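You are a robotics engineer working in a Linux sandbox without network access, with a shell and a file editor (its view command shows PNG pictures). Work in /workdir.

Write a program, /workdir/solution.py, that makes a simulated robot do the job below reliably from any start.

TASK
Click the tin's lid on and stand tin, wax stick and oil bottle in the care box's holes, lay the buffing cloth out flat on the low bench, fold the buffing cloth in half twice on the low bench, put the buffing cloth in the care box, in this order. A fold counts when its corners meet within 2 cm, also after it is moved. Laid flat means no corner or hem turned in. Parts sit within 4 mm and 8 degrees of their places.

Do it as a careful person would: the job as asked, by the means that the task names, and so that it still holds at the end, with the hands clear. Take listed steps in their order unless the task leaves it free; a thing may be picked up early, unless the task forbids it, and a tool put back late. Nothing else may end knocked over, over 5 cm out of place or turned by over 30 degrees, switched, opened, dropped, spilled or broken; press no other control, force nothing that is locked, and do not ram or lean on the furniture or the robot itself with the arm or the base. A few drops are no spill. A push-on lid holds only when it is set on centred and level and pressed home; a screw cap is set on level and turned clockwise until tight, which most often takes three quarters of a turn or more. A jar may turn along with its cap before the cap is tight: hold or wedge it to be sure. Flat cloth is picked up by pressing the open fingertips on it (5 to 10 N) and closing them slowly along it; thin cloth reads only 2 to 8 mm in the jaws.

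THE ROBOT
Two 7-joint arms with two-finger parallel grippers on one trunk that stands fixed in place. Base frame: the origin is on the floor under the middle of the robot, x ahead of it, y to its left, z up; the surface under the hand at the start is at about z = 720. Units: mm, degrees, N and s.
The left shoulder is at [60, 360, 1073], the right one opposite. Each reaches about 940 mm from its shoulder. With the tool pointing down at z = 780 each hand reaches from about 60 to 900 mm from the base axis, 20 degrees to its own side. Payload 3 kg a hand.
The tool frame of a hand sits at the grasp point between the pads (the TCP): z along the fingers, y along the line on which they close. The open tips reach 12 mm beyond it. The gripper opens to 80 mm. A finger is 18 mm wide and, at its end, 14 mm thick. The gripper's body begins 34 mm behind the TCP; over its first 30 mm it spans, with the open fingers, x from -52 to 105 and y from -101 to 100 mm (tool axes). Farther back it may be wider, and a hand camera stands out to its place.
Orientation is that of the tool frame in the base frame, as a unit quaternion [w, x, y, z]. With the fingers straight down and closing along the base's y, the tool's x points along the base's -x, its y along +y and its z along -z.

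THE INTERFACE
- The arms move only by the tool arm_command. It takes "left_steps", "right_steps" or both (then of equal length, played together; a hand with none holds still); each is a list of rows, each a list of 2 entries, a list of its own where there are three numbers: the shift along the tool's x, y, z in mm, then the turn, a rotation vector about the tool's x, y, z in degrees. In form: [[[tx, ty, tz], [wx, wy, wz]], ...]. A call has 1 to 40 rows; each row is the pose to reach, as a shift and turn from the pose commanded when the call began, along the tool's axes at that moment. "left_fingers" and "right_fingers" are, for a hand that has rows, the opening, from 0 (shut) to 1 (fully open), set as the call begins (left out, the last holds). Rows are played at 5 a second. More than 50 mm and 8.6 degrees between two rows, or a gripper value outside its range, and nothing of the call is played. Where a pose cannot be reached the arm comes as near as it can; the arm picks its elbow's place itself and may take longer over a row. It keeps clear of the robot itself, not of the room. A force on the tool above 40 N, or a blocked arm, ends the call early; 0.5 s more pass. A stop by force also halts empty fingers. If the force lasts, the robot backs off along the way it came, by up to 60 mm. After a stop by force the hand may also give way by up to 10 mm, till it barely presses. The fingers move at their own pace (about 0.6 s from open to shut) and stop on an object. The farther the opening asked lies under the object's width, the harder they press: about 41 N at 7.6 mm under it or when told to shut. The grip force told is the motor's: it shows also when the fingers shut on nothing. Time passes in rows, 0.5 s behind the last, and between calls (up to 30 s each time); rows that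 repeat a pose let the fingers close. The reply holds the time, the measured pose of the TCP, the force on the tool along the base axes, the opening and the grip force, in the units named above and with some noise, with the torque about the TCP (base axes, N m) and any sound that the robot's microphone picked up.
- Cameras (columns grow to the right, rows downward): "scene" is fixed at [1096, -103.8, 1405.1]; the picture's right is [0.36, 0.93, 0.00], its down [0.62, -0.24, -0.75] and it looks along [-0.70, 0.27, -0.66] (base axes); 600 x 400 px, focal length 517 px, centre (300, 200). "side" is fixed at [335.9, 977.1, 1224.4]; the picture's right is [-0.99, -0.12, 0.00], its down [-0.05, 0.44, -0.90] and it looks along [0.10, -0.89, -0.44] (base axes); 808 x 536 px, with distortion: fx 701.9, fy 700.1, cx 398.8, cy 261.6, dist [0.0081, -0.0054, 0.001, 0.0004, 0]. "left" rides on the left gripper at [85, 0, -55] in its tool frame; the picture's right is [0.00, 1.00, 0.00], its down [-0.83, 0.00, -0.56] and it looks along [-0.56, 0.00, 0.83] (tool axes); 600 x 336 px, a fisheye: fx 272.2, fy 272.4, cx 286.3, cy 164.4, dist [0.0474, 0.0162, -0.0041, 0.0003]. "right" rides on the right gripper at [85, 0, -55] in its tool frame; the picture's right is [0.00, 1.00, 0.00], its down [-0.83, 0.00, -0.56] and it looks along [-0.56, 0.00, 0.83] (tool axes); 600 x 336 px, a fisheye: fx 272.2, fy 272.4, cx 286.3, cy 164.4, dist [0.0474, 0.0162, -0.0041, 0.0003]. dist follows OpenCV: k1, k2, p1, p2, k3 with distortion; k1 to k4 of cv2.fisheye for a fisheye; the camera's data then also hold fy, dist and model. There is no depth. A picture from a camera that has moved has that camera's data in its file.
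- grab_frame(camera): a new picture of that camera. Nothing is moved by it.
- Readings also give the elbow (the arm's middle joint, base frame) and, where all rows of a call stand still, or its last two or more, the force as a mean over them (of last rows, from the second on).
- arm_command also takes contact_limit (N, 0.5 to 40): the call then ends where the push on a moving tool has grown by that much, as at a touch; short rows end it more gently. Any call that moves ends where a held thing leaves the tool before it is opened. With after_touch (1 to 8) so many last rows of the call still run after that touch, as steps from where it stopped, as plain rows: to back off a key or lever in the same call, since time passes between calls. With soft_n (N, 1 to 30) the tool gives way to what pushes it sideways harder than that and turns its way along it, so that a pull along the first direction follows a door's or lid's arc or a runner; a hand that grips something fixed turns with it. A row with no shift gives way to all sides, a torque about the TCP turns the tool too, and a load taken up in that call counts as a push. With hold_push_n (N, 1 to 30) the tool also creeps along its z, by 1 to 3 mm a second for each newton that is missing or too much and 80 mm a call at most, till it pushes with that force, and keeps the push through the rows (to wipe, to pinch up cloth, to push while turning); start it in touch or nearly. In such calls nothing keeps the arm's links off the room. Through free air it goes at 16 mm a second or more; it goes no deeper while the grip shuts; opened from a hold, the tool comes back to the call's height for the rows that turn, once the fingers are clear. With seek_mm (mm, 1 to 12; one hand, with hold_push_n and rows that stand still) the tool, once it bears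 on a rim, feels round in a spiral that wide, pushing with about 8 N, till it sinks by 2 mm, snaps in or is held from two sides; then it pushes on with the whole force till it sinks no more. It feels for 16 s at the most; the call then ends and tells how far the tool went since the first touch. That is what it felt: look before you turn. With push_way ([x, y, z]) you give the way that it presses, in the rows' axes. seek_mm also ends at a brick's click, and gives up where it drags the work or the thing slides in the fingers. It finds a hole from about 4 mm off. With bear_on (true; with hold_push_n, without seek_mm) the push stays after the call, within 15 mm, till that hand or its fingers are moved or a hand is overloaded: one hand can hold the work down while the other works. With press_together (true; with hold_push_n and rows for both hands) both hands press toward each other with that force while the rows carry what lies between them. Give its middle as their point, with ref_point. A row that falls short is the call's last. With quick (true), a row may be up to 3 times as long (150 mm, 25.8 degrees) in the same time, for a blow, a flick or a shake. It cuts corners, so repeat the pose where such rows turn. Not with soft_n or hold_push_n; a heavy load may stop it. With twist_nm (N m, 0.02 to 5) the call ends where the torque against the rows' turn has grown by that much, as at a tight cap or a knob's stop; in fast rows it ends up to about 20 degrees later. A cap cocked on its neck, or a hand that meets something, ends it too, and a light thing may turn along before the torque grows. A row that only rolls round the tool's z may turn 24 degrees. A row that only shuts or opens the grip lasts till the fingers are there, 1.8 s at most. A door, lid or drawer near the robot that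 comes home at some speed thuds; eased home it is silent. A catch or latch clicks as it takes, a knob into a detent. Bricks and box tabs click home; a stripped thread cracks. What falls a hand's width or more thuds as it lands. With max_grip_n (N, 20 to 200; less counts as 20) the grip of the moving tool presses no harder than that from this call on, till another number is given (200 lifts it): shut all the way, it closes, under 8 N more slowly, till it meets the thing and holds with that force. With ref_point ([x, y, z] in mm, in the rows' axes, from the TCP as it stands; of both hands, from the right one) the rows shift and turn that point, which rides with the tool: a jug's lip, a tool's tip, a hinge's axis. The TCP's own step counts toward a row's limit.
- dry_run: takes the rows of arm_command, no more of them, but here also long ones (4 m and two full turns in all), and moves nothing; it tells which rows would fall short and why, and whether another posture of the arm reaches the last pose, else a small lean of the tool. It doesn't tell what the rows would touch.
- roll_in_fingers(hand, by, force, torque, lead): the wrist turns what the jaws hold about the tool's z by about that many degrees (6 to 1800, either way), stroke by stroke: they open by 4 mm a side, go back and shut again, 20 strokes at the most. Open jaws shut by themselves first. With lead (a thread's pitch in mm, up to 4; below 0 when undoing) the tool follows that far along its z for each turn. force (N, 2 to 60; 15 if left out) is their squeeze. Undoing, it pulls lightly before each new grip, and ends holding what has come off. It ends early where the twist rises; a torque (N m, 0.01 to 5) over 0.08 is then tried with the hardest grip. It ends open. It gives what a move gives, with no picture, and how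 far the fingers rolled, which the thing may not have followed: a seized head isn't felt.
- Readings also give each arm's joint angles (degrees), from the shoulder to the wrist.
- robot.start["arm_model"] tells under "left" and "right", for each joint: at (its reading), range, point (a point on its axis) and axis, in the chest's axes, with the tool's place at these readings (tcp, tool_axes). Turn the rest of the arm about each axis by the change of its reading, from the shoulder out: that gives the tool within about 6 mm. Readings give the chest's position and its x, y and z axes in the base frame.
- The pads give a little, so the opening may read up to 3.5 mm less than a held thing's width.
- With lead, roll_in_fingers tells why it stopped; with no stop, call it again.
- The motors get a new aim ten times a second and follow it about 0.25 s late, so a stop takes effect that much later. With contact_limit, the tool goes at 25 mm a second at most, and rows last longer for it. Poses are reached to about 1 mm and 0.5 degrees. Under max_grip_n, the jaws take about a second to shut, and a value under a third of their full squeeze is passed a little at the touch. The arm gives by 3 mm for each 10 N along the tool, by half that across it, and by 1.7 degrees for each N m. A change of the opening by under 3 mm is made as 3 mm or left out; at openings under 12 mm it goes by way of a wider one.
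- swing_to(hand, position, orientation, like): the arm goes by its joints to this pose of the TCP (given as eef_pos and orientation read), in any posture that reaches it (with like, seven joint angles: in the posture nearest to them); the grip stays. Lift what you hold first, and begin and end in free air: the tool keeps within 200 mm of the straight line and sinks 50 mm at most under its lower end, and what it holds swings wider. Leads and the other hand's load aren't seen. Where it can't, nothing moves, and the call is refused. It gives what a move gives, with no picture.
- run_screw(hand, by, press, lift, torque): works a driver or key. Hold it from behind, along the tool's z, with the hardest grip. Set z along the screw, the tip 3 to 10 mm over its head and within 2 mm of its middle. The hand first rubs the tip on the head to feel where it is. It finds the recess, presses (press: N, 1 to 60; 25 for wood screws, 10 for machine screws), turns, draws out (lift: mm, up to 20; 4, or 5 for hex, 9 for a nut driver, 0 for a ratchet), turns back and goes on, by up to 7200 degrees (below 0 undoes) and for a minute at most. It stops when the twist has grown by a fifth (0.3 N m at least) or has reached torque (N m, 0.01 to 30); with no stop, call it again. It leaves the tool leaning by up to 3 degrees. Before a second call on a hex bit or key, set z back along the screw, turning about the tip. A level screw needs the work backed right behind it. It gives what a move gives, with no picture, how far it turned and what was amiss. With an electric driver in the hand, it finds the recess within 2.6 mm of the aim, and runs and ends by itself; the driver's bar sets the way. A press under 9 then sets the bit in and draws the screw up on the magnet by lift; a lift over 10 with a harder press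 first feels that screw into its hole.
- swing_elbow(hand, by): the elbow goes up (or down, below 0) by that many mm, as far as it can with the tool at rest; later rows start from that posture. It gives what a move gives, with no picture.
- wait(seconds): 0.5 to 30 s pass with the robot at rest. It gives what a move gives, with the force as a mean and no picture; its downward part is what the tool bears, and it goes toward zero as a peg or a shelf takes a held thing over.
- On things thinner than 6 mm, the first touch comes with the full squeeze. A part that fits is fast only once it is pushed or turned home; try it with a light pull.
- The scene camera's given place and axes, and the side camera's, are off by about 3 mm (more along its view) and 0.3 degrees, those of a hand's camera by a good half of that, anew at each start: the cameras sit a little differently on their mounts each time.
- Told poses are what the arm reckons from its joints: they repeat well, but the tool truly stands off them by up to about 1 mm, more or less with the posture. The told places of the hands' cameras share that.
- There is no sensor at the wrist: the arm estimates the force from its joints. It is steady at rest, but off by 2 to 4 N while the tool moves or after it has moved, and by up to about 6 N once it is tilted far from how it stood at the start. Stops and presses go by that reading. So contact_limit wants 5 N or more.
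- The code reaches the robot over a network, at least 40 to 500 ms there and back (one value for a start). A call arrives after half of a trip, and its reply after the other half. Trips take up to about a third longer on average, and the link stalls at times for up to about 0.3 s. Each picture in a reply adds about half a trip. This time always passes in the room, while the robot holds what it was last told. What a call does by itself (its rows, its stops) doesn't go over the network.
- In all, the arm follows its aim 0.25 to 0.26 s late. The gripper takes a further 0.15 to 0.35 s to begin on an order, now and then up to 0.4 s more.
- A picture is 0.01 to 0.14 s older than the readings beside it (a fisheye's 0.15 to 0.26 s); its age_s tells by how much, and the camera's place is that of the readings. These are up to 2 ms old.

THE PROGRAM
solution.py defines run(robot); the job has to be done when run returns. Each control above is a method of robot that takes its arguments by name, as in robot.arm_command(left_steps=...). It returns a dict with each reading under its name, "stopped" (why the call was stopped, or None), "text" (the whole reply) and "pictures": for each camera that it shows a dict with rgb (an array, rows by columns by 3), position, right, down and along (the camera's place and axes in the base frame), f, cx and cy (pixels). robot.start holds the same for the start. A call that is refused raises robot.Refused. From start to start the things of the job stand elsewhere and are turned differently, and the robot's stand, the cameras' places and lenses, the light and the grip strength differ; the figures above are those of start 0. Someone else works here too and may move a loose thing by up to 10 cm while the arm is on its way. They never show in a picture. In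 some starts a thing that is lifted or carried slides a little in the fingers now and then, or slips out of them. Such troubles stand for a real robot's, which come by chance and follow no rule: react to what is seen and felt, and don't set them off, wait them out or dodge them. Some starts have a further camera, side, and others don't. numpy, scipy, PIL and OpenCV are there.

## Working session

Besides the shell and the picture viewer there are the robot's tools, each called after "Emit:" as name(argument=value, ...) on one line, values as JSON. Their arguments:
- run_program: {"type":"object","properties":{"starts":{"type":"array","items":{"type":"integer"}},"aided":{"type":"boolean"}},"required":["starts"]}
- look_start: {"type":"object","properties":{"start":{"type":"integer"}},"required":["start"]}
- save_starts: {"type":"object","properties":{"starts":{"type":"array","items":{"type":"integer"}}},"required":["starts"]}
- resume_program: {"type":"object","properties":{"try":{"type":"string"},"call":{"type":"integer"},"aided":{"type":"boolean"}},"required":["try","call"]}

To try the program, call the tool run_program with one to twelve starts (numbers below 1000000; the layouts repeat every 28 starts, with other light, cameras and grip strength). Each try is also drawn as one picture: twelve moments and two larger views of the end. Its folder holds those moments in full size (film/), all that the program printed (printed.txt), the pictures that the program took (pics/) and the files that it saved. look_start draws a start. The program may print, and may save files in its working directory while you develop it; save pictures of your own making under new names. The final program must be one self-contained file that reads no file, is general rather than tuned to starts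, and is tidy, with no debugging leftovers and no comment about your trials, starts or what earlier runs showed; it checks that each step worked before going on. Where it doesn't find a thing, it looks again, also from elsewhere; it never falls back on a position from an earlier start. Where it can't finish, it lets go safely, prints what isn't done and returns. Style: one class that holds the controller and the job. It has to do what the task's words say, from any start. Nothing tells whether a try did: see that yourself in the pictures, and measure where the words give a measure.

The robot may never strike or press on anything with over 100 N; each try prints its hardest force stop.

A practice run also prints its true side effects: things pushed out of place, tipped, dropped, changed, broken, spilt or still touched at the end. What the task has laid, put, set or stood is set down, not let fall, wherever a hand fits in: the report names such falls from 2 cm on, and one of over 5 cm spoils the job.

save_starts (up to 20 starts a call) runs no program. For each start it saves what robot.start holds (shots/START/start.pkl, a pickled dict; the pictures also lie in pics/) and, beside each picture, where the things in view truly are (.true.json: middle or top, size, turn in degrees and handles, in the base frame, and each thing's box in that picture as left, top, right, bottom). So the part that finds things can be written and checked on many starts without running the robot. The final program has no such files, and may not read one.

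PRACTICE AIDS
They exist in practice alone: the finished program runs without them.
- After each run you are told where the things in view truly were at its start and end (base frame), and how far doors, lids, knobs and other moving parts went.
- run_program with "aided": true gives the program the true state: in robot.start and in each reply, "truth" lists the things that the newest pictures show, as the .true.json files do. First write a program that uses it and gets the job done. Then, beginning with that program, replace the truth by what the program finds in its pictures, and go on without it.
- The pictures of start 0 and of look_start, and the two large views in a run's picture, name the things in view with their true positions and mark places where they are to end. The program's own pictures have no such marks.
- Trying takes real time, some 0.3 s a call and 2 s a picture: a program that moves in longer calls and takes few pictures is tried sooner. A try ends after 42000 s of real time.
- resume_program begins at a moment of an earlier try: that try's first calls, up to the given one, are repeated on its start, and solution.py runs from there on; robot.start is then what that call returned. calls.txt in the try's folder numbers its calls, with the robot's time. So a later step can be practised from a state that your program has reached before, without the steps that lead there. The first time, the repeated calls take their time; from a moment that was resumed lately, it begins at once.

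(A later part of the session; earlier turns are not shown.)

Emit:
run_program(starts=[112,113,117,118,120,121,122,123,125,126,129,133], aided=true)

```text
start 112: the program ran to its end; ended at 234 s after 126 calls; force stops 0; side effects: none; picture: runs/014_start112/film.png
truly, at the start (base frame, mm): polish tin middle [378.0, 172.0, 754.0], turned -50.0 degrees; wax stick middle [545.0, 138.0, 768.0], turned -82.0 degrees; oil bottle middle [600.0, 138.0, 783.0], turned -90.0 degrees; polish lid middle [488.0, 138.0, 743.0], turned -90.0 degrees; buffing cloth middle [473.0, 325.0, 741.0], its own corners [[433.0, 428.0, 721.0], [475.0, 312.0, 721.0], [546.0, 234.0, 721.0], [396.0, 324.0, 721.0]], 22% lying open; low bench top [633.0, 340.0, 720.0], turned -90.0 degrees; care box top [500.0, -119.0, 743.0], turned -90.0 degrees; care box middle [500.0, -80.0, 757.0], turned -90.0 degrees; care kit board middle [500.0, -30.0, 735.0], turned -90.0 degrees
truly, at the end (base frame, mm): polish tin middle [378.0, 172.0, 754.0], turned -50.0 degrees; wax stick middle [545.0, 138.0, 768.0], turned -82.0 degrees; oil bottle middle [600.0, 138.0, 783.0], turned -90.0 degrees; polish lid middle [488.0, 138.0, 743.0], turned -90.0 degrees; buffing cloth middle [449.0, 298.0, 727.0], its own corners [[510.0, 390.0, 722.0], [531.0, 380.0, 723.0], [546.0, 361.0, 721.0], [554.0, 365.0, 722.0]], 26% lying open; low bench top [633.0, 340.0, 720.0], turned -90.0 degrees; care box top [500.0, -119.0, 743.0], turned -90.0 degrees; care kit board middle [500.0, -30.0, 735.0], turned -90.0 degrees; care box middle [500.0, -80.0, 757.0], turned -90.0 degrees
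truly, parts that move: first castor wheel turns from 0 (shut) to 360 (open) degrees: -0 at the start, -0 to -0 on the way, -0 at the end; first castor fork turns from 0 (shut) to 360 (open) degrees: 0 at the start, 0 to 0 on the way, 0 at the end

start 113: the program ran to its end; ended at 309 s after 151 calls; force stops 2, the hardest at 40 N; side effects: care oil on the floor; picture: runs/014_start113/film.png
truly, at the start (base frame, mm): polish tin middle [389.0, 168.0, 754.0], turned 79.0 degrees; wax stick middle [545.0, 138.0, 768.0], turned -82.0 degrees; oil bottle middle [600.0, 138.0, 783.0], turned -90.0 degrees; polish lid middle [488.0, 138.0, 743.0], turned -90.0 degrees; buffing cloth middle [569.0, 329.0, 743.0], its own corners [[566.0, 457.0, 725.0], [599.0, 332.0, 721.0], [603.0, 202.0, 721.0], [469.0, 377.0, 721.0]], 22% lying open; low bench top [633.0, 340.0, 720.0], turned -90.0 degrees; care box top [500.0, -119.0, 743.0], turned -90.0 degrees; care box middle [500.0, -80.0, 757.0], turned -90.0 degrees; care kit board middle [500.0, -30.0, 735.0], turned -90.0 degrees
truly, at the end (base frame, mm): polish tin middle [389.0, 168.0, 754.0], turned 79.0 degrees; wax stick middle [545.0, 138.0, 768.0], turned -82.0 degrees; oil bottle middle [1134.0, 139.0, 18.0], turned -60.0 degrees; polish lid middle [488.0, 138.0, 743.0], turned -90.0 degrees; buffing cloth middle [618.0, 365.0, 727.0], its own corners [[621.0, 543.0, 723.0], [461.0, 516.0, 724.0], [498.0, 186.0, 754.0], [663.0, 220.0, 726.0]], 66% lying open; low bench top [633.0, 340.0, 720.0], turned -90.0 degrees; care box top [500.0, -119.0, 743.0], turned -90.0 degrees; care box middle [500.0, -80.0, 757.0], turned -90.0 degrees; care kit board middle [500.0, -30.0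, 735.0], turned -90.0 degrees
truly, parts that move: first castor wheel turns from 0 (shut) to 360 (open) degrees: -0 at the start, -0 to -0 on the way, -0 at the end; first castor fork turns from 0 (shut) to 360 (open) degrees: 0 at the start, 0 to 0 on the way, 0 at the end

start 117: the program ran to its end; ended at 310 s after 174 calls; force stops 0; side effects: none; picture: runs/014_start117/film.png
truly, at the start (base frame, mm): polish tin middle [360.0, 38.0, 754.0], turned -90.0 degrees; wax stick middle [495.0, 38.0, 768.0], turned -82.0 degrees; oil bottle middle [550.0, 38.0, 783.0], turned -90.0 degrees; polish lid middle [438.0, 38.0, 743.0], turned -90.0 degrees; buffing cloth middle [526.0, 285.0, 745.0], its own corners [[498.0, 404.0, 721.0], [531.0, 267.0, 721.0], [600.0, 194.0, 723.0], [431.0, 279.0, 721.0]], 19% lying open; low bench top [582.0, 240.0, 720.0], turned -90.0 degrees; care box top [450.0, -219.0, 743.0], turned -90.0 degrees; care box middle [450.0, -180.0, 757.0], turned -90.0 degrees; care kit board middle [450.0, -130.0, 735.0], turned -90.0 degrees
truly, at the end (base frame, mm): polish tin middle [360.0, 38.0, 754.0], turned -90.0 degrees; wax stick middle [495.0, 38.0, 768.0], turned -82.0 degrees; oil bottle middle [550.0, 38.0, 783.0], turned -90.0 degrees; polish lid middle [438.0, 38.0, 743.0], turned -90.0 degrees; buffing cloth middle [406.0, 214.0, 741.0], its own corners [[447.0, 225.0, 723.0], [355.0, 169.0, 721.0], [336.0, 206.0, 767.0], [406.0, 172.0, 721.0]], 17% lying open; low bench top [582.0, 240.0, 720.0], turned -90.0 degrees; care box top [450.0, -219.0, 743.0], turned -90.0 degrees; care box middle [450.0, -180.0, 757.0], turned -90.0 degrees; care kit board middle [450.0, -130.0, 735.0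], turned -90.0 degrees
truly, parts that move: first castor fork turns from 0 (shut) to 360 (open) degrees: 0 at the start, 0 to 0 on the way, 0 at the end; first castor wheel turns from 0 (shut) to 360 (open) degrees: -0 at the start, -0 to -0 on the way, -0 at the end

start 118: the program ran to its end; ended at 310 s after 157 calls; force stops 1, the hardest at 40 N; side effects: none; picture: runs/014_start118/film.png
truly, at the start (base frame, mm): polish tin middle [396.0, 135.0, 754.0], turned 100.0 degrees; wax stick middle [545.0, 88.0, 768.0], turned -82.0 degrees; oil bottle middle [600.0, 88.0, 783.0], turned -90.0 degrees; polish lid middle [488.0, 88.0, 743.0], turned -90.0 degrees; buffing cloth middle [485.0, 311.0, 738.0], its own corners [[448.0, 430.0, 721.0], [479.0, 295.0, 721.0], [560.0, 192.0, 721.0], [391.0, 324.0, 721.0]], 25% lying open; low bench top [632.0, 290.0, 720.0], turned -90.0 degrees; care box top [500.0, -169.0, 743.0], turned -90.0 degrees; care box middle [500.0, -130.0, 757.0], turned -90.0 degrees; care kit board middle [500.0, -80.0, 735.0], turned -90.0 degrees
truly, at the end (base frame, mm): polish tin middle [396.0, 135.0, 754.0], turned 100.0 degrees; wax stick middle [545.0, 88.0, 768.0], turned -82.0 degrees; oil bottle middle [600.0, 88.0, 783.0], turned -90.0 degrees; polish lid middle [488.0, 88.0, 743.0], turned -90.0 degrees; buffing cloth middle [548.0, 406.0, 747.0], its own corners [[452.0, 376.0, 722.0], [534.0, 449.0, 723.0], [643.0, 477.0, 730.0], [546.0, 509.0, 721.0]], 15% lying open; low bench top [632.0, 290.0, 720.0], turned -90.0 degrees; care box top [500.0, -169.0, 743.0], turned -90.0 degrees; care box middle [500.0, -130.0, 757.0], turned -90.0 degrees; care kit board middle [500.0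, -80.0, 735.0], turned -90.0 degrees
truly, parts that move: first castor fork turns from 0 (shut) to 360 (open) degrees: 0 at the start, 0 to 0 on the way, 0 at the end; first castor wheel turns from 0 (shut) to 360 (open) degrees: -0 at the start, -0 to -0 on the way, -0 at the end

start 120: the program ran to its end; ended at 228 s after 101 calls; force stops 1, the hardest at 40 N; side effects: care stick is still touched; picture: runs/014_start120/film.png
truly, at the start (base frame, mm): polish tin middle [360.0, 188.0, 754.0], turned -90.0 degrees; wax stick middle [495.0, 188.0, 768.0], turned -82.0 degrees; oil bottle middle [550.0, 188.0, 783.0], turned -90.0 degrees; polish lid middle [438.0, 188.0, 743.0], turned -90.0 degrees; buffing cloth middle [530.0, 415.0, 745.0], its own corners [[518.0, 526.0, 721.0], [538.0, 404.0, 721.0], [570.0, 290.0, 722.0], [439.0, 441.0, 721.0]], 17% lying open; low bench top [582.0, 390.0, 720.0], turned -90.0 degrees; care box top [450.0, -69.0, 743.0], turned -90.0 degrees; care box middle [450.0, -30.0, 757.0], turned -90.0 degrees; care kit board middle [450.0, 20.0, 735.0], turned -90.0 degrees
truly, at the end (base frame, mm): polish tin middle [360.0, 188.0, 754.0], turned -90.0 degrees; wax stick middle [495.0, 188.0, 768.0], turned -82.0 degrees; oil bottle middle [550.0, 188.0, 783.0], turned -90.0 degrees; polish lid middle [438.0, 188.0, 743.0], turned -90.0 degrees; buffing cloth middle [481.0, 436.0, 721.0], its own corners [[306.0, 618.0, 722.0], [657.0, 605.0, 721.0], [656.0, 256.0, 721.0], [302.0, 261.0, 721.0]], 100% lying open; low bench top [582.0, 390.0, 720.0], turned -90.0 degrees; care box top [450.0, -69.0, 743.0], turned -90.0 degrees; care kit board middle [450.0, 20.0, 735.0], turned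 -90.0 degrees; folded orange t-shirt middle [476.0, 853.0, 729.0], turned -91.0 degrees; folded orange t-shirt middle [470.0, 861.0, 749.0], turned -89.0 degrees; care box middle [450.0, -30.0, 757.0], turned -90.0 degrees; vent leaflet middle [669.0, 500.0, 463.0], turned -90.0 degrees; orange t-shirt middle [774.0, 869.0, 763.0], its own corners (two of the hem, then the upper outer ends) [[684.0, 845.0, 723.0], [780.0, 880.0, 722.0], [687.0, 759.0, 729.0], [707.0, 926.0, 721.0]], the middle of its top edge [877.0, 838.0, 722.0], 12% lying open
truly, parts that move: first castor wheel turns from 0 (shut) to 360 (open) degrees: -0 at the start, -0 to -0 on the way, -0 at the end; first castor fork turns from 0 (shut) to 360 (open) degrees: 0 at the start, 0 to 0 on the way, 0 at the end

start 121: the program ran to its end; ended at 268 s after 151 calls; force stops 4, the hardest at 40 N; side effects: care stick is still touched; picture: runs/014_start121/film.png
truly, at the start (base frame, mm): polish tin middle [341.0, 258.0, 754.0], turned -16.0 degrees; wax stick middle [495.0, 238.0, 768.0], turned -82.0 degrees; oil bottle middle [550.0, 238.0, 783.0], turned -90.0 degrees; polish lid middle [438.0, 238.0, 743.0], turned -90.0 degrees; buffing cloth middle [447.0, 421.0, 740.0], its own corners [[417.0, 558.0, 721.0], [459.0, 417.0, 721.0], [501.0, 313.0, 721.0], [376.0, 438.0, 721.0]], 26% lying open; low bench top [583.0, 440.0, 720.0], turned -90.0 degrees; care box top [450.0, -19.0, 743.0], turned -90.0 degrees; care box middle [450.0, 20.0, 757.0], turned -90.0 degrees; care kit board middle [450.0, 70.0, 735.0], turned -90.0 degrees
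truly, at the end (base frame, mm): polish tin middle [340.0, 237.0, 754.0], turned -14.0 degrees; wax stick middle [494.0, 227.0, 768.0], turned -81.0 degrees; oil bottle middle [521.0, 246.0, 783.0], turned -90.0 degrees; polish lid middle [437.0, 224.0, 743.0], turned -88.0 degrees; buffing cloth middle [501.0, 401.0, 722.0], its own corners [[322.0, 486.0, 722.0], [322.0, 484.0, 721.0], [674.0, 482.0, 721.0], [676.0, 485.0, 726.0]], 51% lying open; low bench top [583.0, 440.0, 720.0], turned -90.0 degrees; care box top [457.0, -32.0, 743.0], turned -88.0 degrees; care kit board middle [455.0, 57.0, 735.0], turned -88.0 degrees; care box middle [456.0, 7.0, 757.0], turned -88.0 degrees; folded orange t-shirt middle [476.0, 903.0, 729.0], turned -91.0 degrees; folded orange t-shirt middle [470.0, 911.0, 749.0], turned -89.0 degrees
truly, parts that move: first castor wheel turns from 0 (shut) to 360 (open) degrees: -0 at the start, -0 to -0 on the way, -0 at the end; first castor fork turns from 0 (shut) to 360 (open) degrees: 0 at the start, 0 to 0 on the way, 0 at the end

start 122: the program ran to its end; ended at 332 s after 176 calls; force stops 3, the hardest at 40 N; side effects: none; picture: runs/014_start122/film.png
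truly, at the start (base frame, mm): polish tin middle [349.0, 40.0, 754.0], turned -90.0 degrees; wax stick middle [495.0, 38.0, 768.0], turned -82.0 degrees; oil bottle middle [550.0, 38.0, 783.0], turned -90.0 degrees; polish lid middle [438.0, 38.0, 743.0], turned -90.0 degrees; buffing cloth middle [452.0, 263.0, 739.0], its own corners [[443.0, 410.0, 727.0], [459.0, 253.0, 721.0], [439.0, 156.0, 721.0], [382.0, 284.0, 721.0]], 25% lying open; low bench top [583.0, 240.0, 720.0], turned -90.0 degrees; care box top [450.0, -219.0, 743.0], turned -90.0 degrees; care box middle [450.0, -180.0, 757.0], turned -90.0 degrees; care kit board middle [450.0, -130.0, 735.0], turned -90.0 degrees; folded orange t-shirt middle [470.0, 711.0, 749.0], turned -89.0 degrees; folded orange t-shirt middle [476.0, 703.0, 729.0], turned -91.0 degrees
truly, at the end (base frame, mm): polish tin middle [349.0, 40.0, 754.0], turned -90.0 degrees; wax stick middle [458.0, 37.0, 759.0], turned -67.0 degrees; oil bottle middle [542.0, 41.0, 783.0], turned -88.0 degrees; polish lid middle [437.0, 38.0, 743.0], turned -87.0 degrees; buffing cloth middle [470.0, -268.0, 761.0], its own corners [[543.0, -138.0, 744.0], [503.0, -262.0, 744.0], [509.0, -297.0, 745.0], [517.0, -151.0, 751.0]], 29% lying open; low bench top [583.0, 240.0, 720.0], turned -90.0 degrees; care box top [450.0, -219.0, 743.0], turned -90.0 degrees; care box middle [450.0, -180.0, 757.0], turned -90.0 degrees; care kit board middle [450.0, -130.0, 735.0], turned -90.0 degrees
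truly, parts that move: first castor fork turns from 0 (shut) to 360 (open) degrees: 0 at the start, 0 to 0 on the way, 0 at the end; first castor wheel turns from 0 (shut) to 360 (open) degrees: -0 at the start, -0 to -0 on the way, -0 at the end

start 123: the program ran to its end; ended at 418 s after 195 calls; force stops 0; side effects: none; picture: runs/014_start123/film.png
truly, at the start (base frame, mm): polish tin middle [350.0, 126.0, 754.0], turned 21.0 degrees; wax stick middle [495.0, 88.0, 768.0], turned -82.0 degrees; oil bottle middle [550.0, 88.0, 783.0], turned -90.0 degrees; polish lid middle [438.0, 88.0, 743.0], turned -90.0 degrees; buffing cloth middle [489.0, 269.0, 746.0], its own corners [[442.0, 369.0, 729.0], [496.0, 264.0, 721.0], [560.0, 146.0, 721.0], [393.0, 271.0, 727.0]], 19% lying open; low bench top [582.0, 290.0, 720.0], turned -90.0 degrees; care box top [450.0, -169.0, 743.0], turned -90.0 degrees; care box middle [450.0, -130.0, 757.0], turned -90.0 degrees; care kit board middle [450.0, -80.0, 735.0], turned -90.0 degrees
truly, at the end (base frame, mm): polish tin middle [350.0, 126.0, 754.0], turned 21.0 degrees; wax stick middle [495.0, 88.0, 768.0], turned -82.0 degrees; oil bottle middle [550.0, 88.0, 783.0], turned -90.0 degrees; polish lid middle [438.0, 88.0, 743.0], turned -90.0 degrees; buffing cloth middle [605.0, 350.0, 724.0], its own corners [[743.0, 524.0, 723.0], [431.0, 520.0, 721.0], [441.0, 172.0, 726.0], [731.0, 179.0, 723.0]], 86% lying open; low bench top [582.0, 290.0, 720.0], turned -90.0 degrees; care box top [450.0, -169.0, 743.0], turned -90.0 degrees; care box middle [450.0, -130.0, 757.0], turned -90.0 degrees; care kit board middle [450.0, -80.0, 735.0], turned -90.0 degrees
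truly, parts that move: first castor fork turns from 0 (shut) to 360 (open) degrees: 0 at the start, 0 to 0 on the way, 0 at the end; first castor wheel turns from 0 (shut) to 360 (open) degrees: -0 at the start, -0 to -0 on the way, -0 at the end

start 125: the program ran to its end; ended at 371 s after 188 calls; force stops 0; side effects: none; picture: runs/014_start125/film.png
truly, at the start (base frame, mm): polish tin middle [332.0, 76.0, 754.0], turned 112.0 degrees; wax stick middle [495.0, 88.0, 768.0], turned -82.0 degrees; oil bottle middle [550.0, 88.0, 783.0], turned -90.0 degrees; polish lid middle [438.0, 88.0, 743.0], turned -90.0 degrees; buffing cloth middle [497.0, 349.0, 739.0], its own corners [[443.0, 455.0, 721.0], [495.0, 337.0, 721.0], [590.0, 223.0, 721.0], [458.0, 322.0, 723.0]], 25% lying open; low bench top [583.0, 290.0, 720.0], turned -90.0 degrees; care box top [450.0, -169.0, 743.0], turned -90.0 degrees; care box middle [450.0, -130.0, 757.0], turned -90.0 degrees; care kit board middle [450.0, -80.0, 735.0], turned -90.0 degrees
truly, at the end (base frame, mm): polish tin middle [332.0, 76.0, 754.0], turned 112.0 degrees; wax stick middle [495.0, 88.0, 768.0], turned -82.0 degrees; oil bottle middle [550.0, 88.0, 783.0], turned -90.0 degrees; polish lid middle [438.0, 88.0, 743.0], turned -90.0 degrees; buffing cloth middle [484.0, 381.0, 748.0], its own corners [[448.0, 326.0, 721.0], [461.0, 387.0, 721.0], [511.0, 357.0, 721.0], [563.0, 404.0, 738.0]], 14% lying open; low bench top [583.0, 290.0, 720.0], turned -90.0 degrees; care box top [450.0, -169.0, 743.0], turned -90.0 degrees; care box middle [450.0, -130.0, 757.0], turned -90.0 degrees; care kit board middle [450.0, -80.0, 735.0], turned -90.0 degrees
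truly, parts that move: first castor wheel turns from 0 (shut) to 360 (open) degrees: -0 at the start, -0 to -0 on the way, -0 at the end; first castor fork turns from 0 (shut) to 360 (open) degrees: 0 at the start, 0 to 0 on the way, 0 at the end

start 126: the program ran to its end; ended at 191 s after 102 calls; force stops 4, the hardest at 50 N; side effects: care oil is still touched; picture: runs/014_start126/film.png
truly, at the start (base frame, mm): polish tin middle [328.0, 142.0, 754.0], turned 44.0 degrees; wax stick middle [495.0, 138.0, 768.0], turned -82.0 degrees; oil bottle middle [550.0, 138.0, 783.0], turned -90.0 degrees; polish lid middle [438.0, 138.0, 743.0], turned -90.0 degrees; buffing cloth middle [498.0, 317.0, 742.0], its own corners [[461.0, 446.0, 732.0], [503.0, 300.0, 721.0], [576.0, 209.0, 721.0], [507.0, 393.0, 773.0]], 20% lying open; low bench top [583.0, 340.0, 720.0], turned -90.0 degrees; care box top [450.0, -119.0, 743.0], turned -90.0 degrees; care box middle [450.0, -80.0, 757.0], turned -90.0 degrees; care kit board middle [450.0, -30.0, 735.0], turned -90.0 degrees
truly, at the end (base frame, mm): polish tin middle [328.0, 142.0, 754.0], turned 44.0 degrees; wax stick middle [495.0, 138.0, 768.0], turned -82.0 degrees; oil bottle middle [550.0, 138.0, 783.0], turned -89.0 degrees; polish lid middle [438.0, 138.0, 743.0], turned -90.0 degrees; buffing cloth middle [530.0, 390.0, 721.0], its own corners [[354.0, 213.0, 721.0], [706.0, 214.0, 721.0], [705.0, 565.0, 721.0], [351.0, 567.0, 722.0]], 100% lying open; low bench top [583.0, 340.0, 720.0], turned -90.0 degrees; care box top [450.0, -119.0, 743.0], turned -90.0 degrees; folded orange t-shirt middle [476.0, 803.0, 729.0], turned -91.0 degrees; folded orange t-shirt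 middle [470.0, 811.0, 749.0], turned -89.0 degrees; care kit board middle [450.0, -30.0, 735.0], turned -90.0 degrees; care box middle [450.0, -80.0, 757.0], turned -90.0 degrees; orange t-shirt middle [775.0, 819.0, 763.0], its own corners (two of the hem, then the upper outer ends) [[684.0, 795.0, 723.0], [780.0, 830.0, 722.0], [687.0, 709.0, 729.0], [707.0, 876.0, 721.0]], the middle of its top edge [878.0, 787.0, 722.0], 12% lying open
truly, parts that move: first castor fork turns from 0 (shut) to 360 (open) degrees: 0 at the start, 0 to 0 on the way, 0 at the end; first castor wheel turns from 0 (shut) to 360 (open) degrees: -0 at the start, -0 to -0 on the way, -0 at the end

start 129: the program ran to its end; ended at 327 s after 176 calls; force stops 2, the hardest at 40 N; side effects: none; picture: runs/014_start129/film.png
truly, at the start (base frame, mm): polish tin middle [407.0, 68.0, 754.0], turned -90.0 degrees; wax stick middle [545.0, 38.0, 768.0], turned -82.0 degrees; oil bottle middle [600.0, 38.0, 783.0], turned -90.0 degrees; polish lid middle [488.0, 38.0, 743.0], turned -90.0 degrees; buffing cloth middle [485.0, 270.0, 738.0], its own corners [[451.0, 365.0, 721.0], [489.0, 249.0, 721.0], [615.0, 134.0, 721.0], [400.0, 308.0, 721.0]], 27% lying open; low bench top [633.0, 240.0, 720.0], turned -90.0 degrees; care box top [500.0, -219.0, 743.0], turned -90.0 degrees; care box middle [500.0, -180.0, 757.0], turned -90.0 degrees; care kit board middle [500.0, -130.0, 735.0], turned -90.0 degrees; folded orange t-shirt middle [520.0, 711.0, 749.0], turned -89.0 degrees; folded orange t-shirt middle [526.0, 703.0, 729.0], turned -91.0 degrees
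truly, at the end (base frame, mm): polish tin middle [341.0, 55.0, 746.0], turned -91.0 degrees; wax stick middle [548.0, 9.0, 747.0], turned -96.0 degrees; oil bottle middle [597.0, 37.0, 783.0], turned -89.0 degrees; polish lid middle [485.0, 35.0, 743.0], turned -89.0 degrees; buffing cloth middle [706.0, 295.0, 725.0], its own corners [[749.0, 123.0, 723.0], [752.0, 460.0, 723.0], [618.0, 465.0, 721.0], [600.0, 128.0, 731.0]], 53% lying open; low bench top [633.0, 240.0, 720.0], turned -90.0 degrees; care box top [500.0, -221.0, 743.0], turned -90.0 degrees; care box middle [499.0, -182.0, 757.0], turned -90.0 degrees; care kit board middle [499.0, -132.0, 735.0], turned -90.0 degrees
truly, parts that move: first castor fork turns from 0 (shut) to 360 (open) degrees: 0 at the start, 0 to 0 on the way, 0 at the end; first castor wheel turns from 0 (shut) to 360 (open) degrees: -0 at the start, -0 to -0 on the way, -0 at the end

start 133: the program ran to its end; ended at 255 s after 136 calls; force stops 1, the hardest at 40 N; side effects: care cloth is still touched; picture: runs/014_start133/film.png
truly, at the start (base frame, mm): polish tin middle [410.0, 88.0, 754.0], turned -90.0 degrees; wax stick middle [545.0, 88.0, 768.0], turned -82.0 degrees; oil bottle middle [600.0, 88.0, 783.0], turned -90.0 degrees; polish lid middle [488.0, 88.0, 743.0], turned -90.0 degrees; buffing cloth middle [479.0, 310.0, 740.0], its own corners [[432.0, 404.0, 721.0], [480.0, 313.0, 721.0], [551.0, 194.0, 721.0], [359.0, 295.0, 721.0]], 27% lying open; low bench top [633.0, 290.0, 720.0], turned -90.0 degrees; care box top [500.0, -169.0, 743.0], turned -90.0 degrees; care box middle [500.0, -130.0, 757.0], turned -90.0 degrees; care kit board middle [500.0, -80.0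, 735.0], turned -90.0 degrees
truly, at the end (base frame, mm): polish tin middle [410.0, 88.0, 754.0], turned -90.0 degrees; wax stick middle [545.0, 88.0, 768.0], turned -83.0 degrees; oil bottle middle [600.0, 88.0, 783.0], turned -90.0 degrees; polish lid middle [488.0, 88.0, 743.0], turned -90.0 degrees; buffing cloth middle [504.0, 255.0, 1072.0], its own corners [[447.0, 300.0, 866.0], [543.0, 270.0, 938.0], [479.0, 238.0, 1182.0], [446.0, 264.0, 1032.0]], 10% lying open; low bench top [633.0, 290.0, 720.0], turned -90.0 degrees; care box top [500.0, -169.0, 743.0], turned -90.0 degrees; folded orange t-shirt middle [520.0, 761.0, 749.0], turned -89.0 degrees; folded orange t-shirt middle [526.0, 753.0, 729.0], turned -91.0 degrees
truly, parts that move: first castor fork turns from 0 (shut) to 360 (open) degrees: 0 at the start, 0 to 0 on the way, 0 at the end; first castor wheel turns from 0 (shut) to 360 (open) degrees: -0 at the start, -0 to -0 on the way, -0 at the end
```

```bash
cd /workdir; for s in 112 113 117 118 120 121 122 123 125 126 129 133; do echo "=== $s"; grep -E "variant|sheet|ERROR|FATAL|==|folded|apex|smooth|Error|span|heap mode" runs/014_start$s/log.txt | grep -v "^  #" | cut -c1-210; done
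```

```text
=== 112
variant {'w': 40, 'press': 8, 'wipe': 0, 'rounds': 9, 'back': 0, 'out': 3, 'wipe_n': 8, 'shake': 0, 'modes': ['side', 'off'], 'heaps': 0}
  sheet area 0.21 [195. 156. 244.  81.] stray 42 [] TRUE open 0.22 top 788 sides [123, 105, 175, 110] diag [225, 80] z [1, 1, 1, 1]
    heap mode side
    apex [570. 390. 722.] from held 248 length 318
    span 316
  sheet area 0.71 [350. 246. 351. 238.] stray 9 ['out'] TRUE open 0.69 top 737 sides [141, 343, 145, 349] diag [382, 367] z [1, 3, 3, 10]
  sheet area 0.94 [348. 317. 349. 339.] stray 12 ['in'] TRUE open 0.91 top 745 sides [339, 353, 318, 349] diag [490, 470] z [1, 6, 1, 1]
    smooth pull 41 out 2
  sheet area 1.02 [352. 354. 352. 350.] stray 6 ['smooth'] TRUE open 0.99 top 727 sides [352, 352, 353, 350] diag [501, 494] z [1, 6, 1, 7]
  == flat
   folded [174. 354. 172. 362.] stray 5 TRUE open 0.49 top 735 sides [9, 352, 9, 352] diag [353, 351] z [2, 1, 1, 8]
  == halved
FATAL ^^^^^^^^^^^^
    raise RuntimeError(stopped or 'an arm fell short')
RuntimeError: an arm fell short
=== 113
variant {'w': 40, 'press': 8, 'wipe': 1, 'rounds': 9, 'back': 0, 'out': 3, 'wipe_n': 8, 'shake': 1, 'modes': ['off', 'side'], 'heaps': 0}
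  sheet area 0.21 [103. 180. 230. 163.] stray 43 [] TRUE open 0.22 top 794 sides [129, 130, 220, 126] diag [258, 138] z [5, 1, 1, 1]
    heap mode off
    apex [472. 390. 722.] from held 186 length 257
ERROR no neighbouring corner came out
  sheet area 0.20 [178.  34. 202. 158.] stray 35 ['drop'] TRUE open 0.20 top 779 sides [111, 35, 74, 87] diag [132, 41] z [1, 1, 1, 7]
    heap mode side
    apex [528. 458. 722.] from held 273 length 392
    span 328
  sheet area 0.55 [340. 229. 338. 138.] stray 25 ['out'] TRUE open 0.55 top 752 sides [189, 344, 70, 328] diag [371, 336] z [4, 7, 15, 3]
ERROR stopped in row 3 (right hand): the force on the tool passed its limit at 40 N (the readings are from after the stop); the commanded pose is now the measured one
  sheet area 0.55 [340. 227. 340. 138.] stray 25 ['drop'] TRUE open 0.55 top 752 sides [189, 344, 70, 328] diag [371, 336] z [4, 7, 15, 3]
ERROR stopped in row 4 (right hand): the force on the tool passed its limit at 40 N (the readings are from after the stop); the commanded pose is now the measured one
  sheet area 0.55 [339. 226. 338. 140.] stray 25 ['drop'] TRUE open 0.55 top 752 sides [189, 344, 70, 328] diag [371, 336] z [4, 7, 15, 3]
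    span 314
  sheet area 0.66 [342. 241. 354. 195.] stray 18 ['out'] TRUE open 0.66 top 766 sides [162, 333, 171, 326] diag [379, 358] z [3, 4, 34, 6]
FATAL .flatten()
    if job.reading['clock'] > LIMIT: raise TimeoutError('time')
TimeoutError: time
=== 117
variant {'w': 40, 'press': 8, 'wipe': 0, 'rounds': 9, 'back': 12, 'out': 3, 'wipe_n': 8, 'shake': 0, 'modes': ['end', 'side', 'off'], 'heaps': 0}
  sheet area 0.19 [190.  59. 231. 160.] stray 31 [] TRUE open 0.19 top 790 sides [141, 100, 189, 142] diag [233, 101] z [1, 1, 3, 1]
    heap mode end
    apex [622. 345. 722.] from held 298 length 416
ERROR the cloth cannot be pinched
  sheet area 0.16 [ 61. 198. 108. 182.] stray 56 ['drop'] TRUE open 0.16 top 772 sides [135, 56, 76, 110] diag [184, 25] z [1, 1, 1, 1]
    heap mode side
    apex [454. 209. 722.] from held 91 length 319
ERROR no neighbouring corner came out
  sheet area 0.18 [190. 146. 160.  93.] stray 36 ['drop'] TRUE open 0.19 top 766 sides [80, 119, 70, 143] diag [148, 79] z [1, 1, 4, 16]
    heap mode off
ERROR the heap was missed
  sheet area 0.18 [154. 159.  95. 179.] stray 34 ['drop'] TRUE open 0.19 top 766 sides [83, 122, 64, 146] diag [154, 83] z [1, 1, 4, 11]
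    heap mode end
    apex [458. 185. 722.] from held 71 length 216
ERROR no neighbouring corner came out
  sheet area 0.17 [101. 175. 102. 216.] stray 32 ['drop'] TRUE open 0.17 top 782 sides [108, 62, 90, 67] diag [121, 51] z [3, 1, 47, 1]
FATAL .flatten()
    if job.reading['clock'] > LIMIT: raise TimeoutError('time')
TimeoutError: time
=== 118
variant {'w': 40, 'press': 8, 'wipe': 1, 'rounds': 9, 'back': 12, 'out': 3, 'wipe_n': 8, 'shake': 1, 'modes': ['side', 'off'], 'heaps': 0}
  sheet area 0.24 [277.  52. 269.  97.] stray 75 [] TRUE open 0.25 top 777 sides [139, 131, 214, 120] diag [263, 93] z [1, 1, 1, 1]
    heap mode side
    apex [628. 379. 722.] from held 290 length 339
    span 311
  sheet area 0.65 [286. 274. 350. 229.] stray 39 ['out'] TRUE open 0.64 top 756 sides [244, 339, 261, 230] diag [351, 399] z [7, 24, 12, 2]
  sheet area 0.77 [324. 269. 357. 270.] stray 25 ['in'] TRUE open 0.75 top 746 sides [250, 351, 245, 280] diag [371, 426] z [18, 1, 1, 9]
    span 278
  sheet area 0.68 [327. 262. 320. 217.] stray 39 ['out'] TRUE open 0.66 top 766 sides [163, 326, 213, 282] diag [358, 354] z [25, 26, 1, 3]
ERROR stopped in row 4 (right hand): the force on the tool passed its limit at 40 N (the readings are from after the stop); the commanded pose is now the measured one
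  sheet area 0.21 [137. 145. 142. 163.] stray 44 ['drop'] TRUE open 0.21 top 783 sides [139, 48, 63, 197] diag [184, 74] z [1, 1, 19, 2]
    heap mode off
ERROR an arm fell short
  sheet area 0.15 [153. 126. 180. 101.] stray 29 ['drop'] TRUE open 0.15 top 810 sides [110, 113, 103, 163] diag [216, 61] z [2, 3, 10, 1]
FATAL .flatten()
    if job.reading['clock'] > LIMIT: raise TimeoutError('time')
TimeoutError: time
=== 120
variant {'w': 40, 'press': 8, 'wipe': 0, 'rounds': 9, 'back': 0, 'out': 8, 'wipe_n': 5, 'shake': 0, 'modes': ['off', 'side'], 'heaps': 0}
  sheet area 0.16 [218.  73. 218.  59.] stray 78 [] TRUE open 0.17 top 800 sides [124, 118, 200, 116] diag [242, 106] z [1, 1, 2, 1]
    heap mode off
    apex [495. 520. 722.] from held 290 length 337
    span 332
  sheet area 0.66 [346. 230. 352. 218.] stray 6 ['out'] TRUE open 0.65 top 736 sides [183, 348, 179, 350] diag [398, 389] z [2, 8, 4, 1]
  sheet area 0.98 [348. 330. 344. 336.] stray 9 ['in'] TRUE open 0.96 top 732 sides [333, 347, 341, 352] diag [490, 482] z [1, 1, 1, 1]
    smooth pull 28 out 7
  sheet area 1.01 [354. 346. 346. 350.] stray 7 ['smooth'] TRUE open 1.00 top 726 sides [351, 349, 354, 357] diag [504, 494] z [2, 1, 1, 1]
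  == flat
FATAL fingers, **options)
    raise RuntimeError(stopped or 'an arm fell short')
RuntimeError: stopped in row 4 (right hand): the force on the tool passed its limit at 40 N (the readings are from after the stop); the commanded pose is now the measured one
=== 121
variant {'w': 40, 'press': 8, 'wipe': 1, 'rounds': 9, 'back': 0, 'out': 8, 'wipe_n': 5, 'shake': 1, 'modes': ['end', 'side', 'off'], 'heaps': 0}
  sheet area 0.26 [199. 170. 258. 101.] stray 44 [] TRUE open 0.26 top 783 sides [147, 112, 177, 127] diag [259, 86] z [1, 1, 1, 1]
    heap mode end
ERROR the heap was missed
  sheet area 0.28 [334.   6. 318.  99.] stray 100 ['drop'] TRUE open 0.29 top 766 sides [183, 125, 175, 191] diag [305, 81] z [9, 1, 1, 3]
    heap mode side
    apex [507. 520. 722.] from held 266 length 312
    span 310
  sheet area 0.56 [351. 200. 354. 172.] stray 12 ['out'] TRUE open 0.56 top 752 sides [114, 342, 135, 347] diag [378, 354] z [1, 6, 4, 11]
  sheet area 0.94 [350. 332. 344. 326.] stray 9 ['in'] TRUE open 0.92 top 742 sides [329, 348, 335, 353] diag [479, 487] z [1, 2, 1, 5]
    smooth pull 31 out 8
  sheet area 0.95 [346. 336. 344. 330.] stray 10 ['smooth'] TRUE open 0.92 top 741 sides [332, 348, 339, 349] diag [480, 488] z [1, 2, 1, 5]
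    smooth pull 28 out 10
  sheet area 1.01 [352. 352. 346. 348.] stray 5 ['smooth'] TRUE open 0.99 top 727 sides [353, 349, 354, 355] diag [500, 499] z [1, 2, 1, 4]
  == flat
   folded [174. 352. 174. 356.] stray 4 TRUE open 0.51 top 729 sides [2, 352, 6, 354] diag [352, 354] z [2, 1, 1, 6]
  == halved
FATAL        ~~~~~~~~~^^^^^^^^^^^^^^^^^^^^^^^^^^^^^^^^^^^^^^^^^^^^^^^^^^^^^^^^^^^^^^^^^^^^^^^^^^^^^^^^^^^^^^^^^
    raise RuntimeError(stopped or 'an arm fell short')
RuntimeError: stopped in row 4 (right hand): the force on the tool passed its limit at 40 N (the readings are from after the stop) (hand on the other arm); the commanded pose is now the measured one
=== 122
variant {'w': 40, 'press': 8, 'wipe': 0, 'rounds': 9, 'back': 12, 'out': 8, 'wipe_n': 5, 'shake': 0, 'modes': ['side', 'off'], 'heaps': 0}
  sheet area 0.25 [225.  91. 257. 146.] stray 34 [] TRUE open 0.25 top 775 sides [158, 99, 140, 140] diag [254, 83] z [7, 1, 1, 1]
    heap mode side
    apex [626. 348. 722.] from held 303 length 294
    span 329
  sheet area 0.87 [349. 311. 348. 297.] stray 8 ['out'] TRUE open 0.85 top 739 sides [259, 346, 289, 351] diag [451, 435] z [1, 1, 1, 6]
ERROR stopped in row 4 (right hand): the force on the tool passed its limit at 40 N (the readings are from after the stop); the commanded pose is now the measured one
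  sheet area 0.87 [349. 311. 348. 299.] stray 8 ['drop'] TRUE open 0.85 top 739 sides [259, 346, 289, 351] diag [451, 435] z [1, 1, 1, 6]
ERROR stopped in row 4 (right hand): the force on the tool passed its limit at 40 N (the readings are from after the stop); the commanded pose is now the measured one
  sheet area 0.87 [347. 313. 348. 297.] stray 9 ['drop'] TRUE open 0.85 top 739 sides [259, 346, 289, 351] diag [451, 435] z [1, 1, 1, 6]
    smooth pull 61 out 9
  sheet area 0.92 [351. 319. 349. 319.] stray 4 ['smooth'] TRUE open 0.90 top 734 sides [294, 348, 297, 355] diag [459, 460] z [1, 1, 1, 6]
    smooth pull 39 out 7
  sheet area 0.92 [354. 319. 350. 318.] stray 5 ['smooth'] TRUE open 0.91 top 734 sides [293, 349, 297, 356] diag [459, 460] z [1, 1, 1, 6]
  == flat
   folded [186. 346. 186. 356.] stray 6 TRUE open 0.54 top 730 sides [27, 350, 29, 352] diag [349, 355] z [3, 1, 1, 8]
  == halved
   folded twice [160. 170. 174. 174.] stray 50 TRUE open 0.27 top 766 sides [127, 67, 80, 17] diag [76, 137] z [1, 1, 1, 7]
  == quartered
  == boxed TRUE open 0.29 top 811 sides [130, 36, 146, 30] diag [163, 112] z [24, 24, 25, 31]
=== 123
variant {'w': 40, 'press': 8, 'wipe': 1, 'rounds': 9, 'back': 12, 'out': 8, 'wipe_n': 5, 'shake': 1, 'modes': ['off', 'side'], 'heaps': 0}
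  sheet area 0.18 [236.  61. 248.  76.] stray 81 [] TRUE open 0.19 top 810 sides [118, 134, 209, 110] diag [252, 103] z [9, 1, 1, 7]
    heap mode off
    apex [562. 335. 722.] from held 212 length 264
ERROR no neighbouring corner came out
  sheet area 0.14 [146. 139.  57. 172.] stray 22 ['drop'] TRUE open 0.15 top 807 sides [122, 104, 149, 152] diag [86, 46] z [24, 1, 1, 2]
    heap mode side
    apex [506. 309. 722.] from held 158 length 195
ERROR no neighbouring corner came out
  sheet area 0.18 [136. 144. 129. 156.] stray 27 ['drop'] TRUE open 0.17 top 792 sides [117, 105, 141, 95] diag [168, 152] z [5, 9, 51, 2]
    heap mode off
    apex [591. 337. 722.] from held 234 length 415
ERROR no neighbouring corner came out
  sheet area 0.22 [134. 140. 143. 208.] stray 24 ['drop'] TRUE open 0.23 top 776 sides [133, 147, 110, 132] diag [31, 170] z [1, 1, 11, 3]
    heap mode side
    apex [574. 417. 722.] from held 285 length 325
    span 314
  sheet area 0.87 [340. 321. 346. 314.] stray 17 ['out'] TRUE open 0.86 top 750 sides [312, 348, 290, 345] diag [464, 454] z [3, 1, 6, 3]
FATAL .flatten()
    if job.reading['clock'] > LIMIT: raise TimeoutError('time')
TimeoutError: time
=== 125
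variant {'w': 40, 'press': 8, 'wipe': 0, 'rounds': 9, 'back': 0, 'out': 3, 'wipe_n': 5, 'shake': 0, 'modes': ['end', 'side', 'off'], 'heaps': 0}
  sheet area 0.25 [270.  74. 276.  73.] stray 90 [] TRUE open 0.25 top 779 sides [129, 148, 165, 134] diag [275, 40] z [1, 1, 1, 3]
    heap mode end
ERROR an arm fell short
  sheet area 0.20 [ 89. 211. 101. 209.] stray 39 ['drop'] TRUE open 0.20 top 771 sides [162, 153, 142, 170] diag [180, 17] z [0, 2, 1, 5]
    heap mode side
    apex [580. 316. 722.] from held 213 length 340
ERROR no neighbouring corner came out
  sheet area 0.18 [104. 185. 121. 133.] stray 26 ['drop'] TRUE open 0.19 top 793 sides [34, 119, 81, 104] diag [119, 126] z [1, 4, 1, 1]
    heap mode off
    apex [574. 322. 722.] from held 212 length 214
ERROR no neighbouring corner came out
  sheet area 0.21 [142. 131. 159. 201.] stray 37 ['drop'] TRUE open 0.21 top 777 sides [150, 181, 74, 164] diag [91, 218] z [2, 1, 12, 4]
    heap mode end
ERROR the lowest corner of the cloth was not caught
  sheet area 0.13 [142.  91. 129.  90.] stray 36 ['drop'] TRUE open 0.14 top 805 sides [62, 58, 72, 140] diag [70, 105] z [1, 1, 1, 18]
FATAL .flatten()
    if job.reading['clock'] > LIMIT: raise TimeoutError('time')
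TimeoutError: time
=== 126
variant {'w': 40, 'press': 8, 'wipe': 1, 'rounds': 9, 'back': 0, 'out': 3, 'wipe_n': 5, 'shake': 1, 'modes': ['side', 'off'], 'heaps': 0}
  sheet area 0.21 [220.  59. 245.  93.] stray 47 [] TRUE open 0.20 top 781 sides [152, 117, 203, 81] diag [264, 107] z [12, 1, 1, 53]
    heap mode side
    apex [498. 442. 722.] from held 244 length 331
    span 317
  sheet area 0.76 [346. 256. 341. 269.] stray 20 ['out'] TRUE open 0.75 top 774 sides [250, 336, 241, 351] diag [424, 421] z [1, 3, 11, 4]
  sheet area 0.98 [346. 336. 348. 336.] stray 9 ['in'] TRUE open 0.97 top 731 sides [341, 351, 344, 351] diag [489, 492] z [1, 1, 1, 1]
    smooth pull 22 out 2
  sheet area 1.00 [350. 350. 346. 346.] stray 6 ['smooth'] TRUE open 1.00 top 727 sides [352, 351, 354, 354] diag [497, 501] z [1, 1, 1, 2]
  == flat
FATAL fingers, **options)
    raise RuntimeError(stopped or 'an arm fell short')
RuntimeError: stopped in row 4 (right hand): the force on the tool passed its limit at 50 N (the readings are from after the stop); the commanded pose is now the measured one
=== 129
variant {'w': 40, 'press': 8, 'wipe': 0, 'rounds': 9, 'back': 12, 'out': 3, 'wipe_n': 5, 'shake': 0, 'modes': ['off', 'side'], 'heaps': 0}
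  sheet area 0.27 [203. 143. 291. 116.] stray 41 [] TRUE open 0.27 top 773 sides [122, 171, 277, 76] diag [283, 107] z [1, 1, 1, 1]
    heap mode off
    apex [686. 275. 722.] from held 305 length 404
    span 317
  sheet area 0.76 [332. 294. 336. 255.] stray 15 ['out'] TRUE open 0.76 top 746 sides [339, 303, 339, 253] diag [447, 428] z [1, 7, 1, 10]
    span 320
  sheet area 0.87 [345. 307. 350. 305.] stray 4 ['out'] TRUE open 0.87 top 735 sides [351, 273, 339, 277] diag [446, 435] z [4, 1, 3, 12]
    smooth pull 53 out 5
  sheet area 0.87 [347. 307. 349. 304.] stray 5 ['smooth'] TRUE open 0.88 top 735 sides [355, 273, 339, 277] diag [447, 438] z [1, 1, 3, 12]
    smooth pull 54 out 3
  sheet area 0.87 [343. 305. 351. 304.] stray 6 ['smooth'] TRUE open 0.88 top 735 sides [357, 274, 340, 278] diag [449, 440] z [1, 1, 3, 12]
    span 318
  sheet area 0.83 [337. 264. 356. 286.] stray 14 ['out'] TRUE open 0.84 top 747 sides [349, 229, 336, 239] diag [407, 423] z [3, 3, 1, 9]
    span 314
  sheet area 0.79 [348. 274. 348. 272.] stray 6 ['out'] TRUE open 0.81 top 733 sides [354, 216, 342, 217] diag [413, 406] z [1, 3, 3, 13]
  sheet area 0.80 [362. 266. 350. 264.] stray 12 ['in'] TRUE open 0.78 top 749 sides [354, 238, 341, 243] diag [432, 413] z [1, 2, 14, 1]
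    span 322
  sheet area 0.53 [334. 172. 356. 181.] stray 10 ['out'] TRUE open 0.53 top 753 sides [337, 134, 338, 149] diag [366, 365] z [3, 3, 1, 11]
FATAL .flatten()
    if job.reading['clock'] > LIMIT: raise TimeoutError('time')
TimeoutError: time
=== 133
variant {'w': 40, 'press': 8, 'wipe': 1, 'rounds': 9, 'back': 12, 'out': 3, 'wipe_n': 5, 'shake': 1, 'modes': ['end', 'side', 'off'], 'heaps': 0}
  sheet area 0.27 [184. 194. 262. 108.] stray 38 [] TRUE open 0.27 top 784 sides [103, 139, 217, 131] diag [241, 122] z [1, 1, 1, 1]
    heap mode end
    apex [663. 323. 722.] from held 282 length 410
    span 320
  sheet area 0.74 [345. 266. 334. 232.] stray 20 ['out'] TRUE open 0.72 top 757 sides [250, 335, 179, 338] diag [409, 386] z [4, 16, 14, 1]
    span 313
  sheet area 0.78 [347. 278. 354. 249.] stray 17 ['out'] TRUE open 0.76 top 747 sides [208, 344, 210, 313] diag [405, 372] z [4, 3, 24, 3]
ERROR stopped in row 4 (right hand): the force on the tool passed its limit at 40 N (the readings are from after the stop); the commanded pose is now the measured one
  sheet area 0.21 [109. 174. 136. 166.] stray 43 ['drop'] TRUE open 0.22 top 795 sides [124, 55, 77, 99] diag [98, 121] z [1, 41, 1, 2]
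    heap mode side
    apex [532. 250. 722.] from held 134 length 335
ERROR no neighbouring corner came out
FATAL .py", line 1109, in drop_cloth
    raise RuntimeError(stopped or 'an arm fell short')
RuntimeError: an arm fell short
```

```bash
cd /workdir; for s in 112 120 121 126; do echo "=== $s"; awk '/== flat/{f=1} f' runs/014_start$s/log.txt | grep -E "^  #" | tail -9 | cut -c1-260; done
```

```text
=== 112
  #122 r t=227.1 rt=1276 n=10  at [590. 232. 916.] err [ 0.4 -0.4  0.5] 0.4 F [-2. -0. -1.] op 2.2 J [49, 46, -1, 79, 2, 37, -43]  
  #122 l t=227.1 rt=1276 n=10  at [590. 363. 915.] err [ 0.4 -0.1 -0.4] 0.3 F [-1.  1. -1.] op 3.8 J [-3, 10, 2, 131, -1, 39, -90]  
  #123 r t=230.5 rt=1308 n=14  at [390. 233. 746.] err [-0.3  0.4  0.7] 0.4 F [-2.  1.  0.] op 2.2 J [50, 48, 11, 105, 8, 12, -41]  
  #123 l t=230.5 rt=1308 n=14  at [390. 363. 746.] err [ 0.  -0.4  0.9] 0.3 F [0. 0. 2.] op 3.8 J [0, 20, -1, 164, -5, -4, -86]  
  #124 l t=231.8 rt=1321 n=2  at [390. 363. 745.] err [-0.2 -0.3  0.3] 0.3 F [-0.  0.  1.] op 29.8 J [0, 20, -1, 164, -5, -4, -86]  
  #124 r t=231.8 rt=1321 n=2  at [390. 233. 745.] err [0.  0.2 0.4] 0.5 F [-3. -2. -1.] op 30.1 J [49, 48, 12, 105, 8, 12, -42]  
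  #125 l t=233.2 rt=1329 n=4  at [390. 362. 815.] err [ 0.1 -0.5  0.1] 0.3 F [ 0.  1. -0.] op 29.8 J [-5, 2, 4, 168, -2, 10, -89]  
  #125 r t=233.2 rt=1329 n=4  at [390. 232. 815.] err [ 0.1 -0.8  0.4] 0.5 F [-1.  1. -3.] op 30.1 J [48, 39, 12, 109, 8, 17, -40]  
  #126 r t=234.4 rt=1332 n=11  at [390. 232. 879.] err [ -39.6  330.5 -141. ] 11.2 F [-3.  1. -3.] op 30.1 J [56, 34, 4, 101, 0, 41, -30]  {'right hand out of reach, approached as far as the arm can': 'row 3 (row 3: the arm would meet the other arm; short by 2
=== 120
  #98 r t=224.4 rt=1230 n=12  at [478. 280. 828.] err [ 0.3 -0.2  0. ] 0.3 F [-1. -0.  0.] op 60.0 J [46, 58, 17, 66, -17, 58, -25]  
  #98 l t=224.4 rt=1230 n=12  at [480. 590. 829.] err [-1.3  0.3  0.9] 0.4 F [ 0. -2. -1.] op 60.0 J [-22, 15, -6, 142, 4, 23, -122]  
  #99 picture right look_at_hems 
  #100 picture left look_at_hems 
  #101 r t=227.5 rt=1242 n=4  at [479. 272. 747.] err [ 0.  -0.5  9.7] 0.4 F [ 1. -1. -1.] op 40.0 J [46, 66, 16, 64, -18, 52, -24] stopped in row 4 (right hand): the force on the tool passed its limit at 40 N (the readings are from after the stop); the comman
  #101 l t=227.5 rt=1242 n=4  at [480. 597. 746.] err [-0.7  0.9  9. ] 0.2 F [ 3. -1. -3.] op 40.0 J [-25, 29, -3, 138, 6, 13, -124] stopped in row 4 (right hand): the force on the tool passed its limit at 40 N (the readings are from after the stop); the comma
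=== 121
  #145 picture left overlook 
  #146 l t=263.6 rt=1346 n=7  at [498. 358. 886.] err [-0.5 -0.5 -0.5] 0.4 F [-1.  0. -1.] op 79.9 J [33, 6, -24, 143, -44, 47, -45]  
  #147 picture left closeups 
  #148 r t=266.4 rt=1353 n=11  at [500. 330. 827.] err [ 1.5 -0.9 -1.2] 0.4 F [-0. -0. -2.] op 59.7 J [49, 62, 11, 63, 1, 41, -37]  
  #148 l t=266.4 rt=1353 n=11  at [498. 464. 828.] err [-0.4 -0.9  0.2] 0.1 F [-0. -0. -3.] op 60.1 J [5, 13, -17, 147, 10, 21, -110]  
  #149 picture right look_at_hems 
  #150 picture left look_at_hems 
  #151 r t=268.3 rt=1361 n=4  at [503. 327. 781.] err [ 4.3 -2.  41.9] 3.0 F [-1.  1.  1.] op 39.6 J [50, 69, 10, 56, 0, 42, -36] stopped in row 4 (right hand): the force on the tool passed its limit at 40 N (the readings are from after the stop) (hand on the 
  #151 l t=268.3 rt=1361 n=4  at [500. 462. 763.] err [-1.2  1.  24. ] 0.3 F [-2. -0.  1.] op 39.9 J [-5, 24, -6, 144, 11, 12, -111] stopped in row 4 (right hand): the force on the tool passed its limit at 40 N (the readings are from after the stop) (hand on t
=== 126
  #99 r t=189.1 rt=933 n=12  at [528. 236. 828.] err [-0.5  0.9  0.3] 0.2 F [-2. -2. -1.] op 59.8 J [59, 56, -11, 69, 11, 56, -43]  
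  #99 l t=189.1 rt=933 n=12  at [528. 544. 828.] err [ 0.6  0.8 -0.1] 0.2 F [ 0.  1. -2.] op 60.1 J [-22, 18, 1, 137, 0, 25, -111]  
  #100 picture right look_at_hems 
  #101 picture left look_at_hems 
  #102 r t=191.1 rt=940 n=4  at [536. 227. 773.] err [ 5.6 -0.3 36. ] 4.4 F [-0. -0.  1.] op 39.8 J [60, 63, -14, 65, 10, 55, -41] stopped in row 4 (right hand): the force on the tool passed its limit at 50 N (the readings are from after the stop); the command
  #102 l t=191.1 rt=940 n=4  at [528. 551. 756.] err [ 1.3  0.1 19.3] 0.1 F [ 1. -1. -2.] op 40.0 J [-23, 29, 1, 134, -1, 17, -111] stopped in row 4 (right hand): the force on the tool passed its limit at 50 N (the readings are from after the stop); the comman
```

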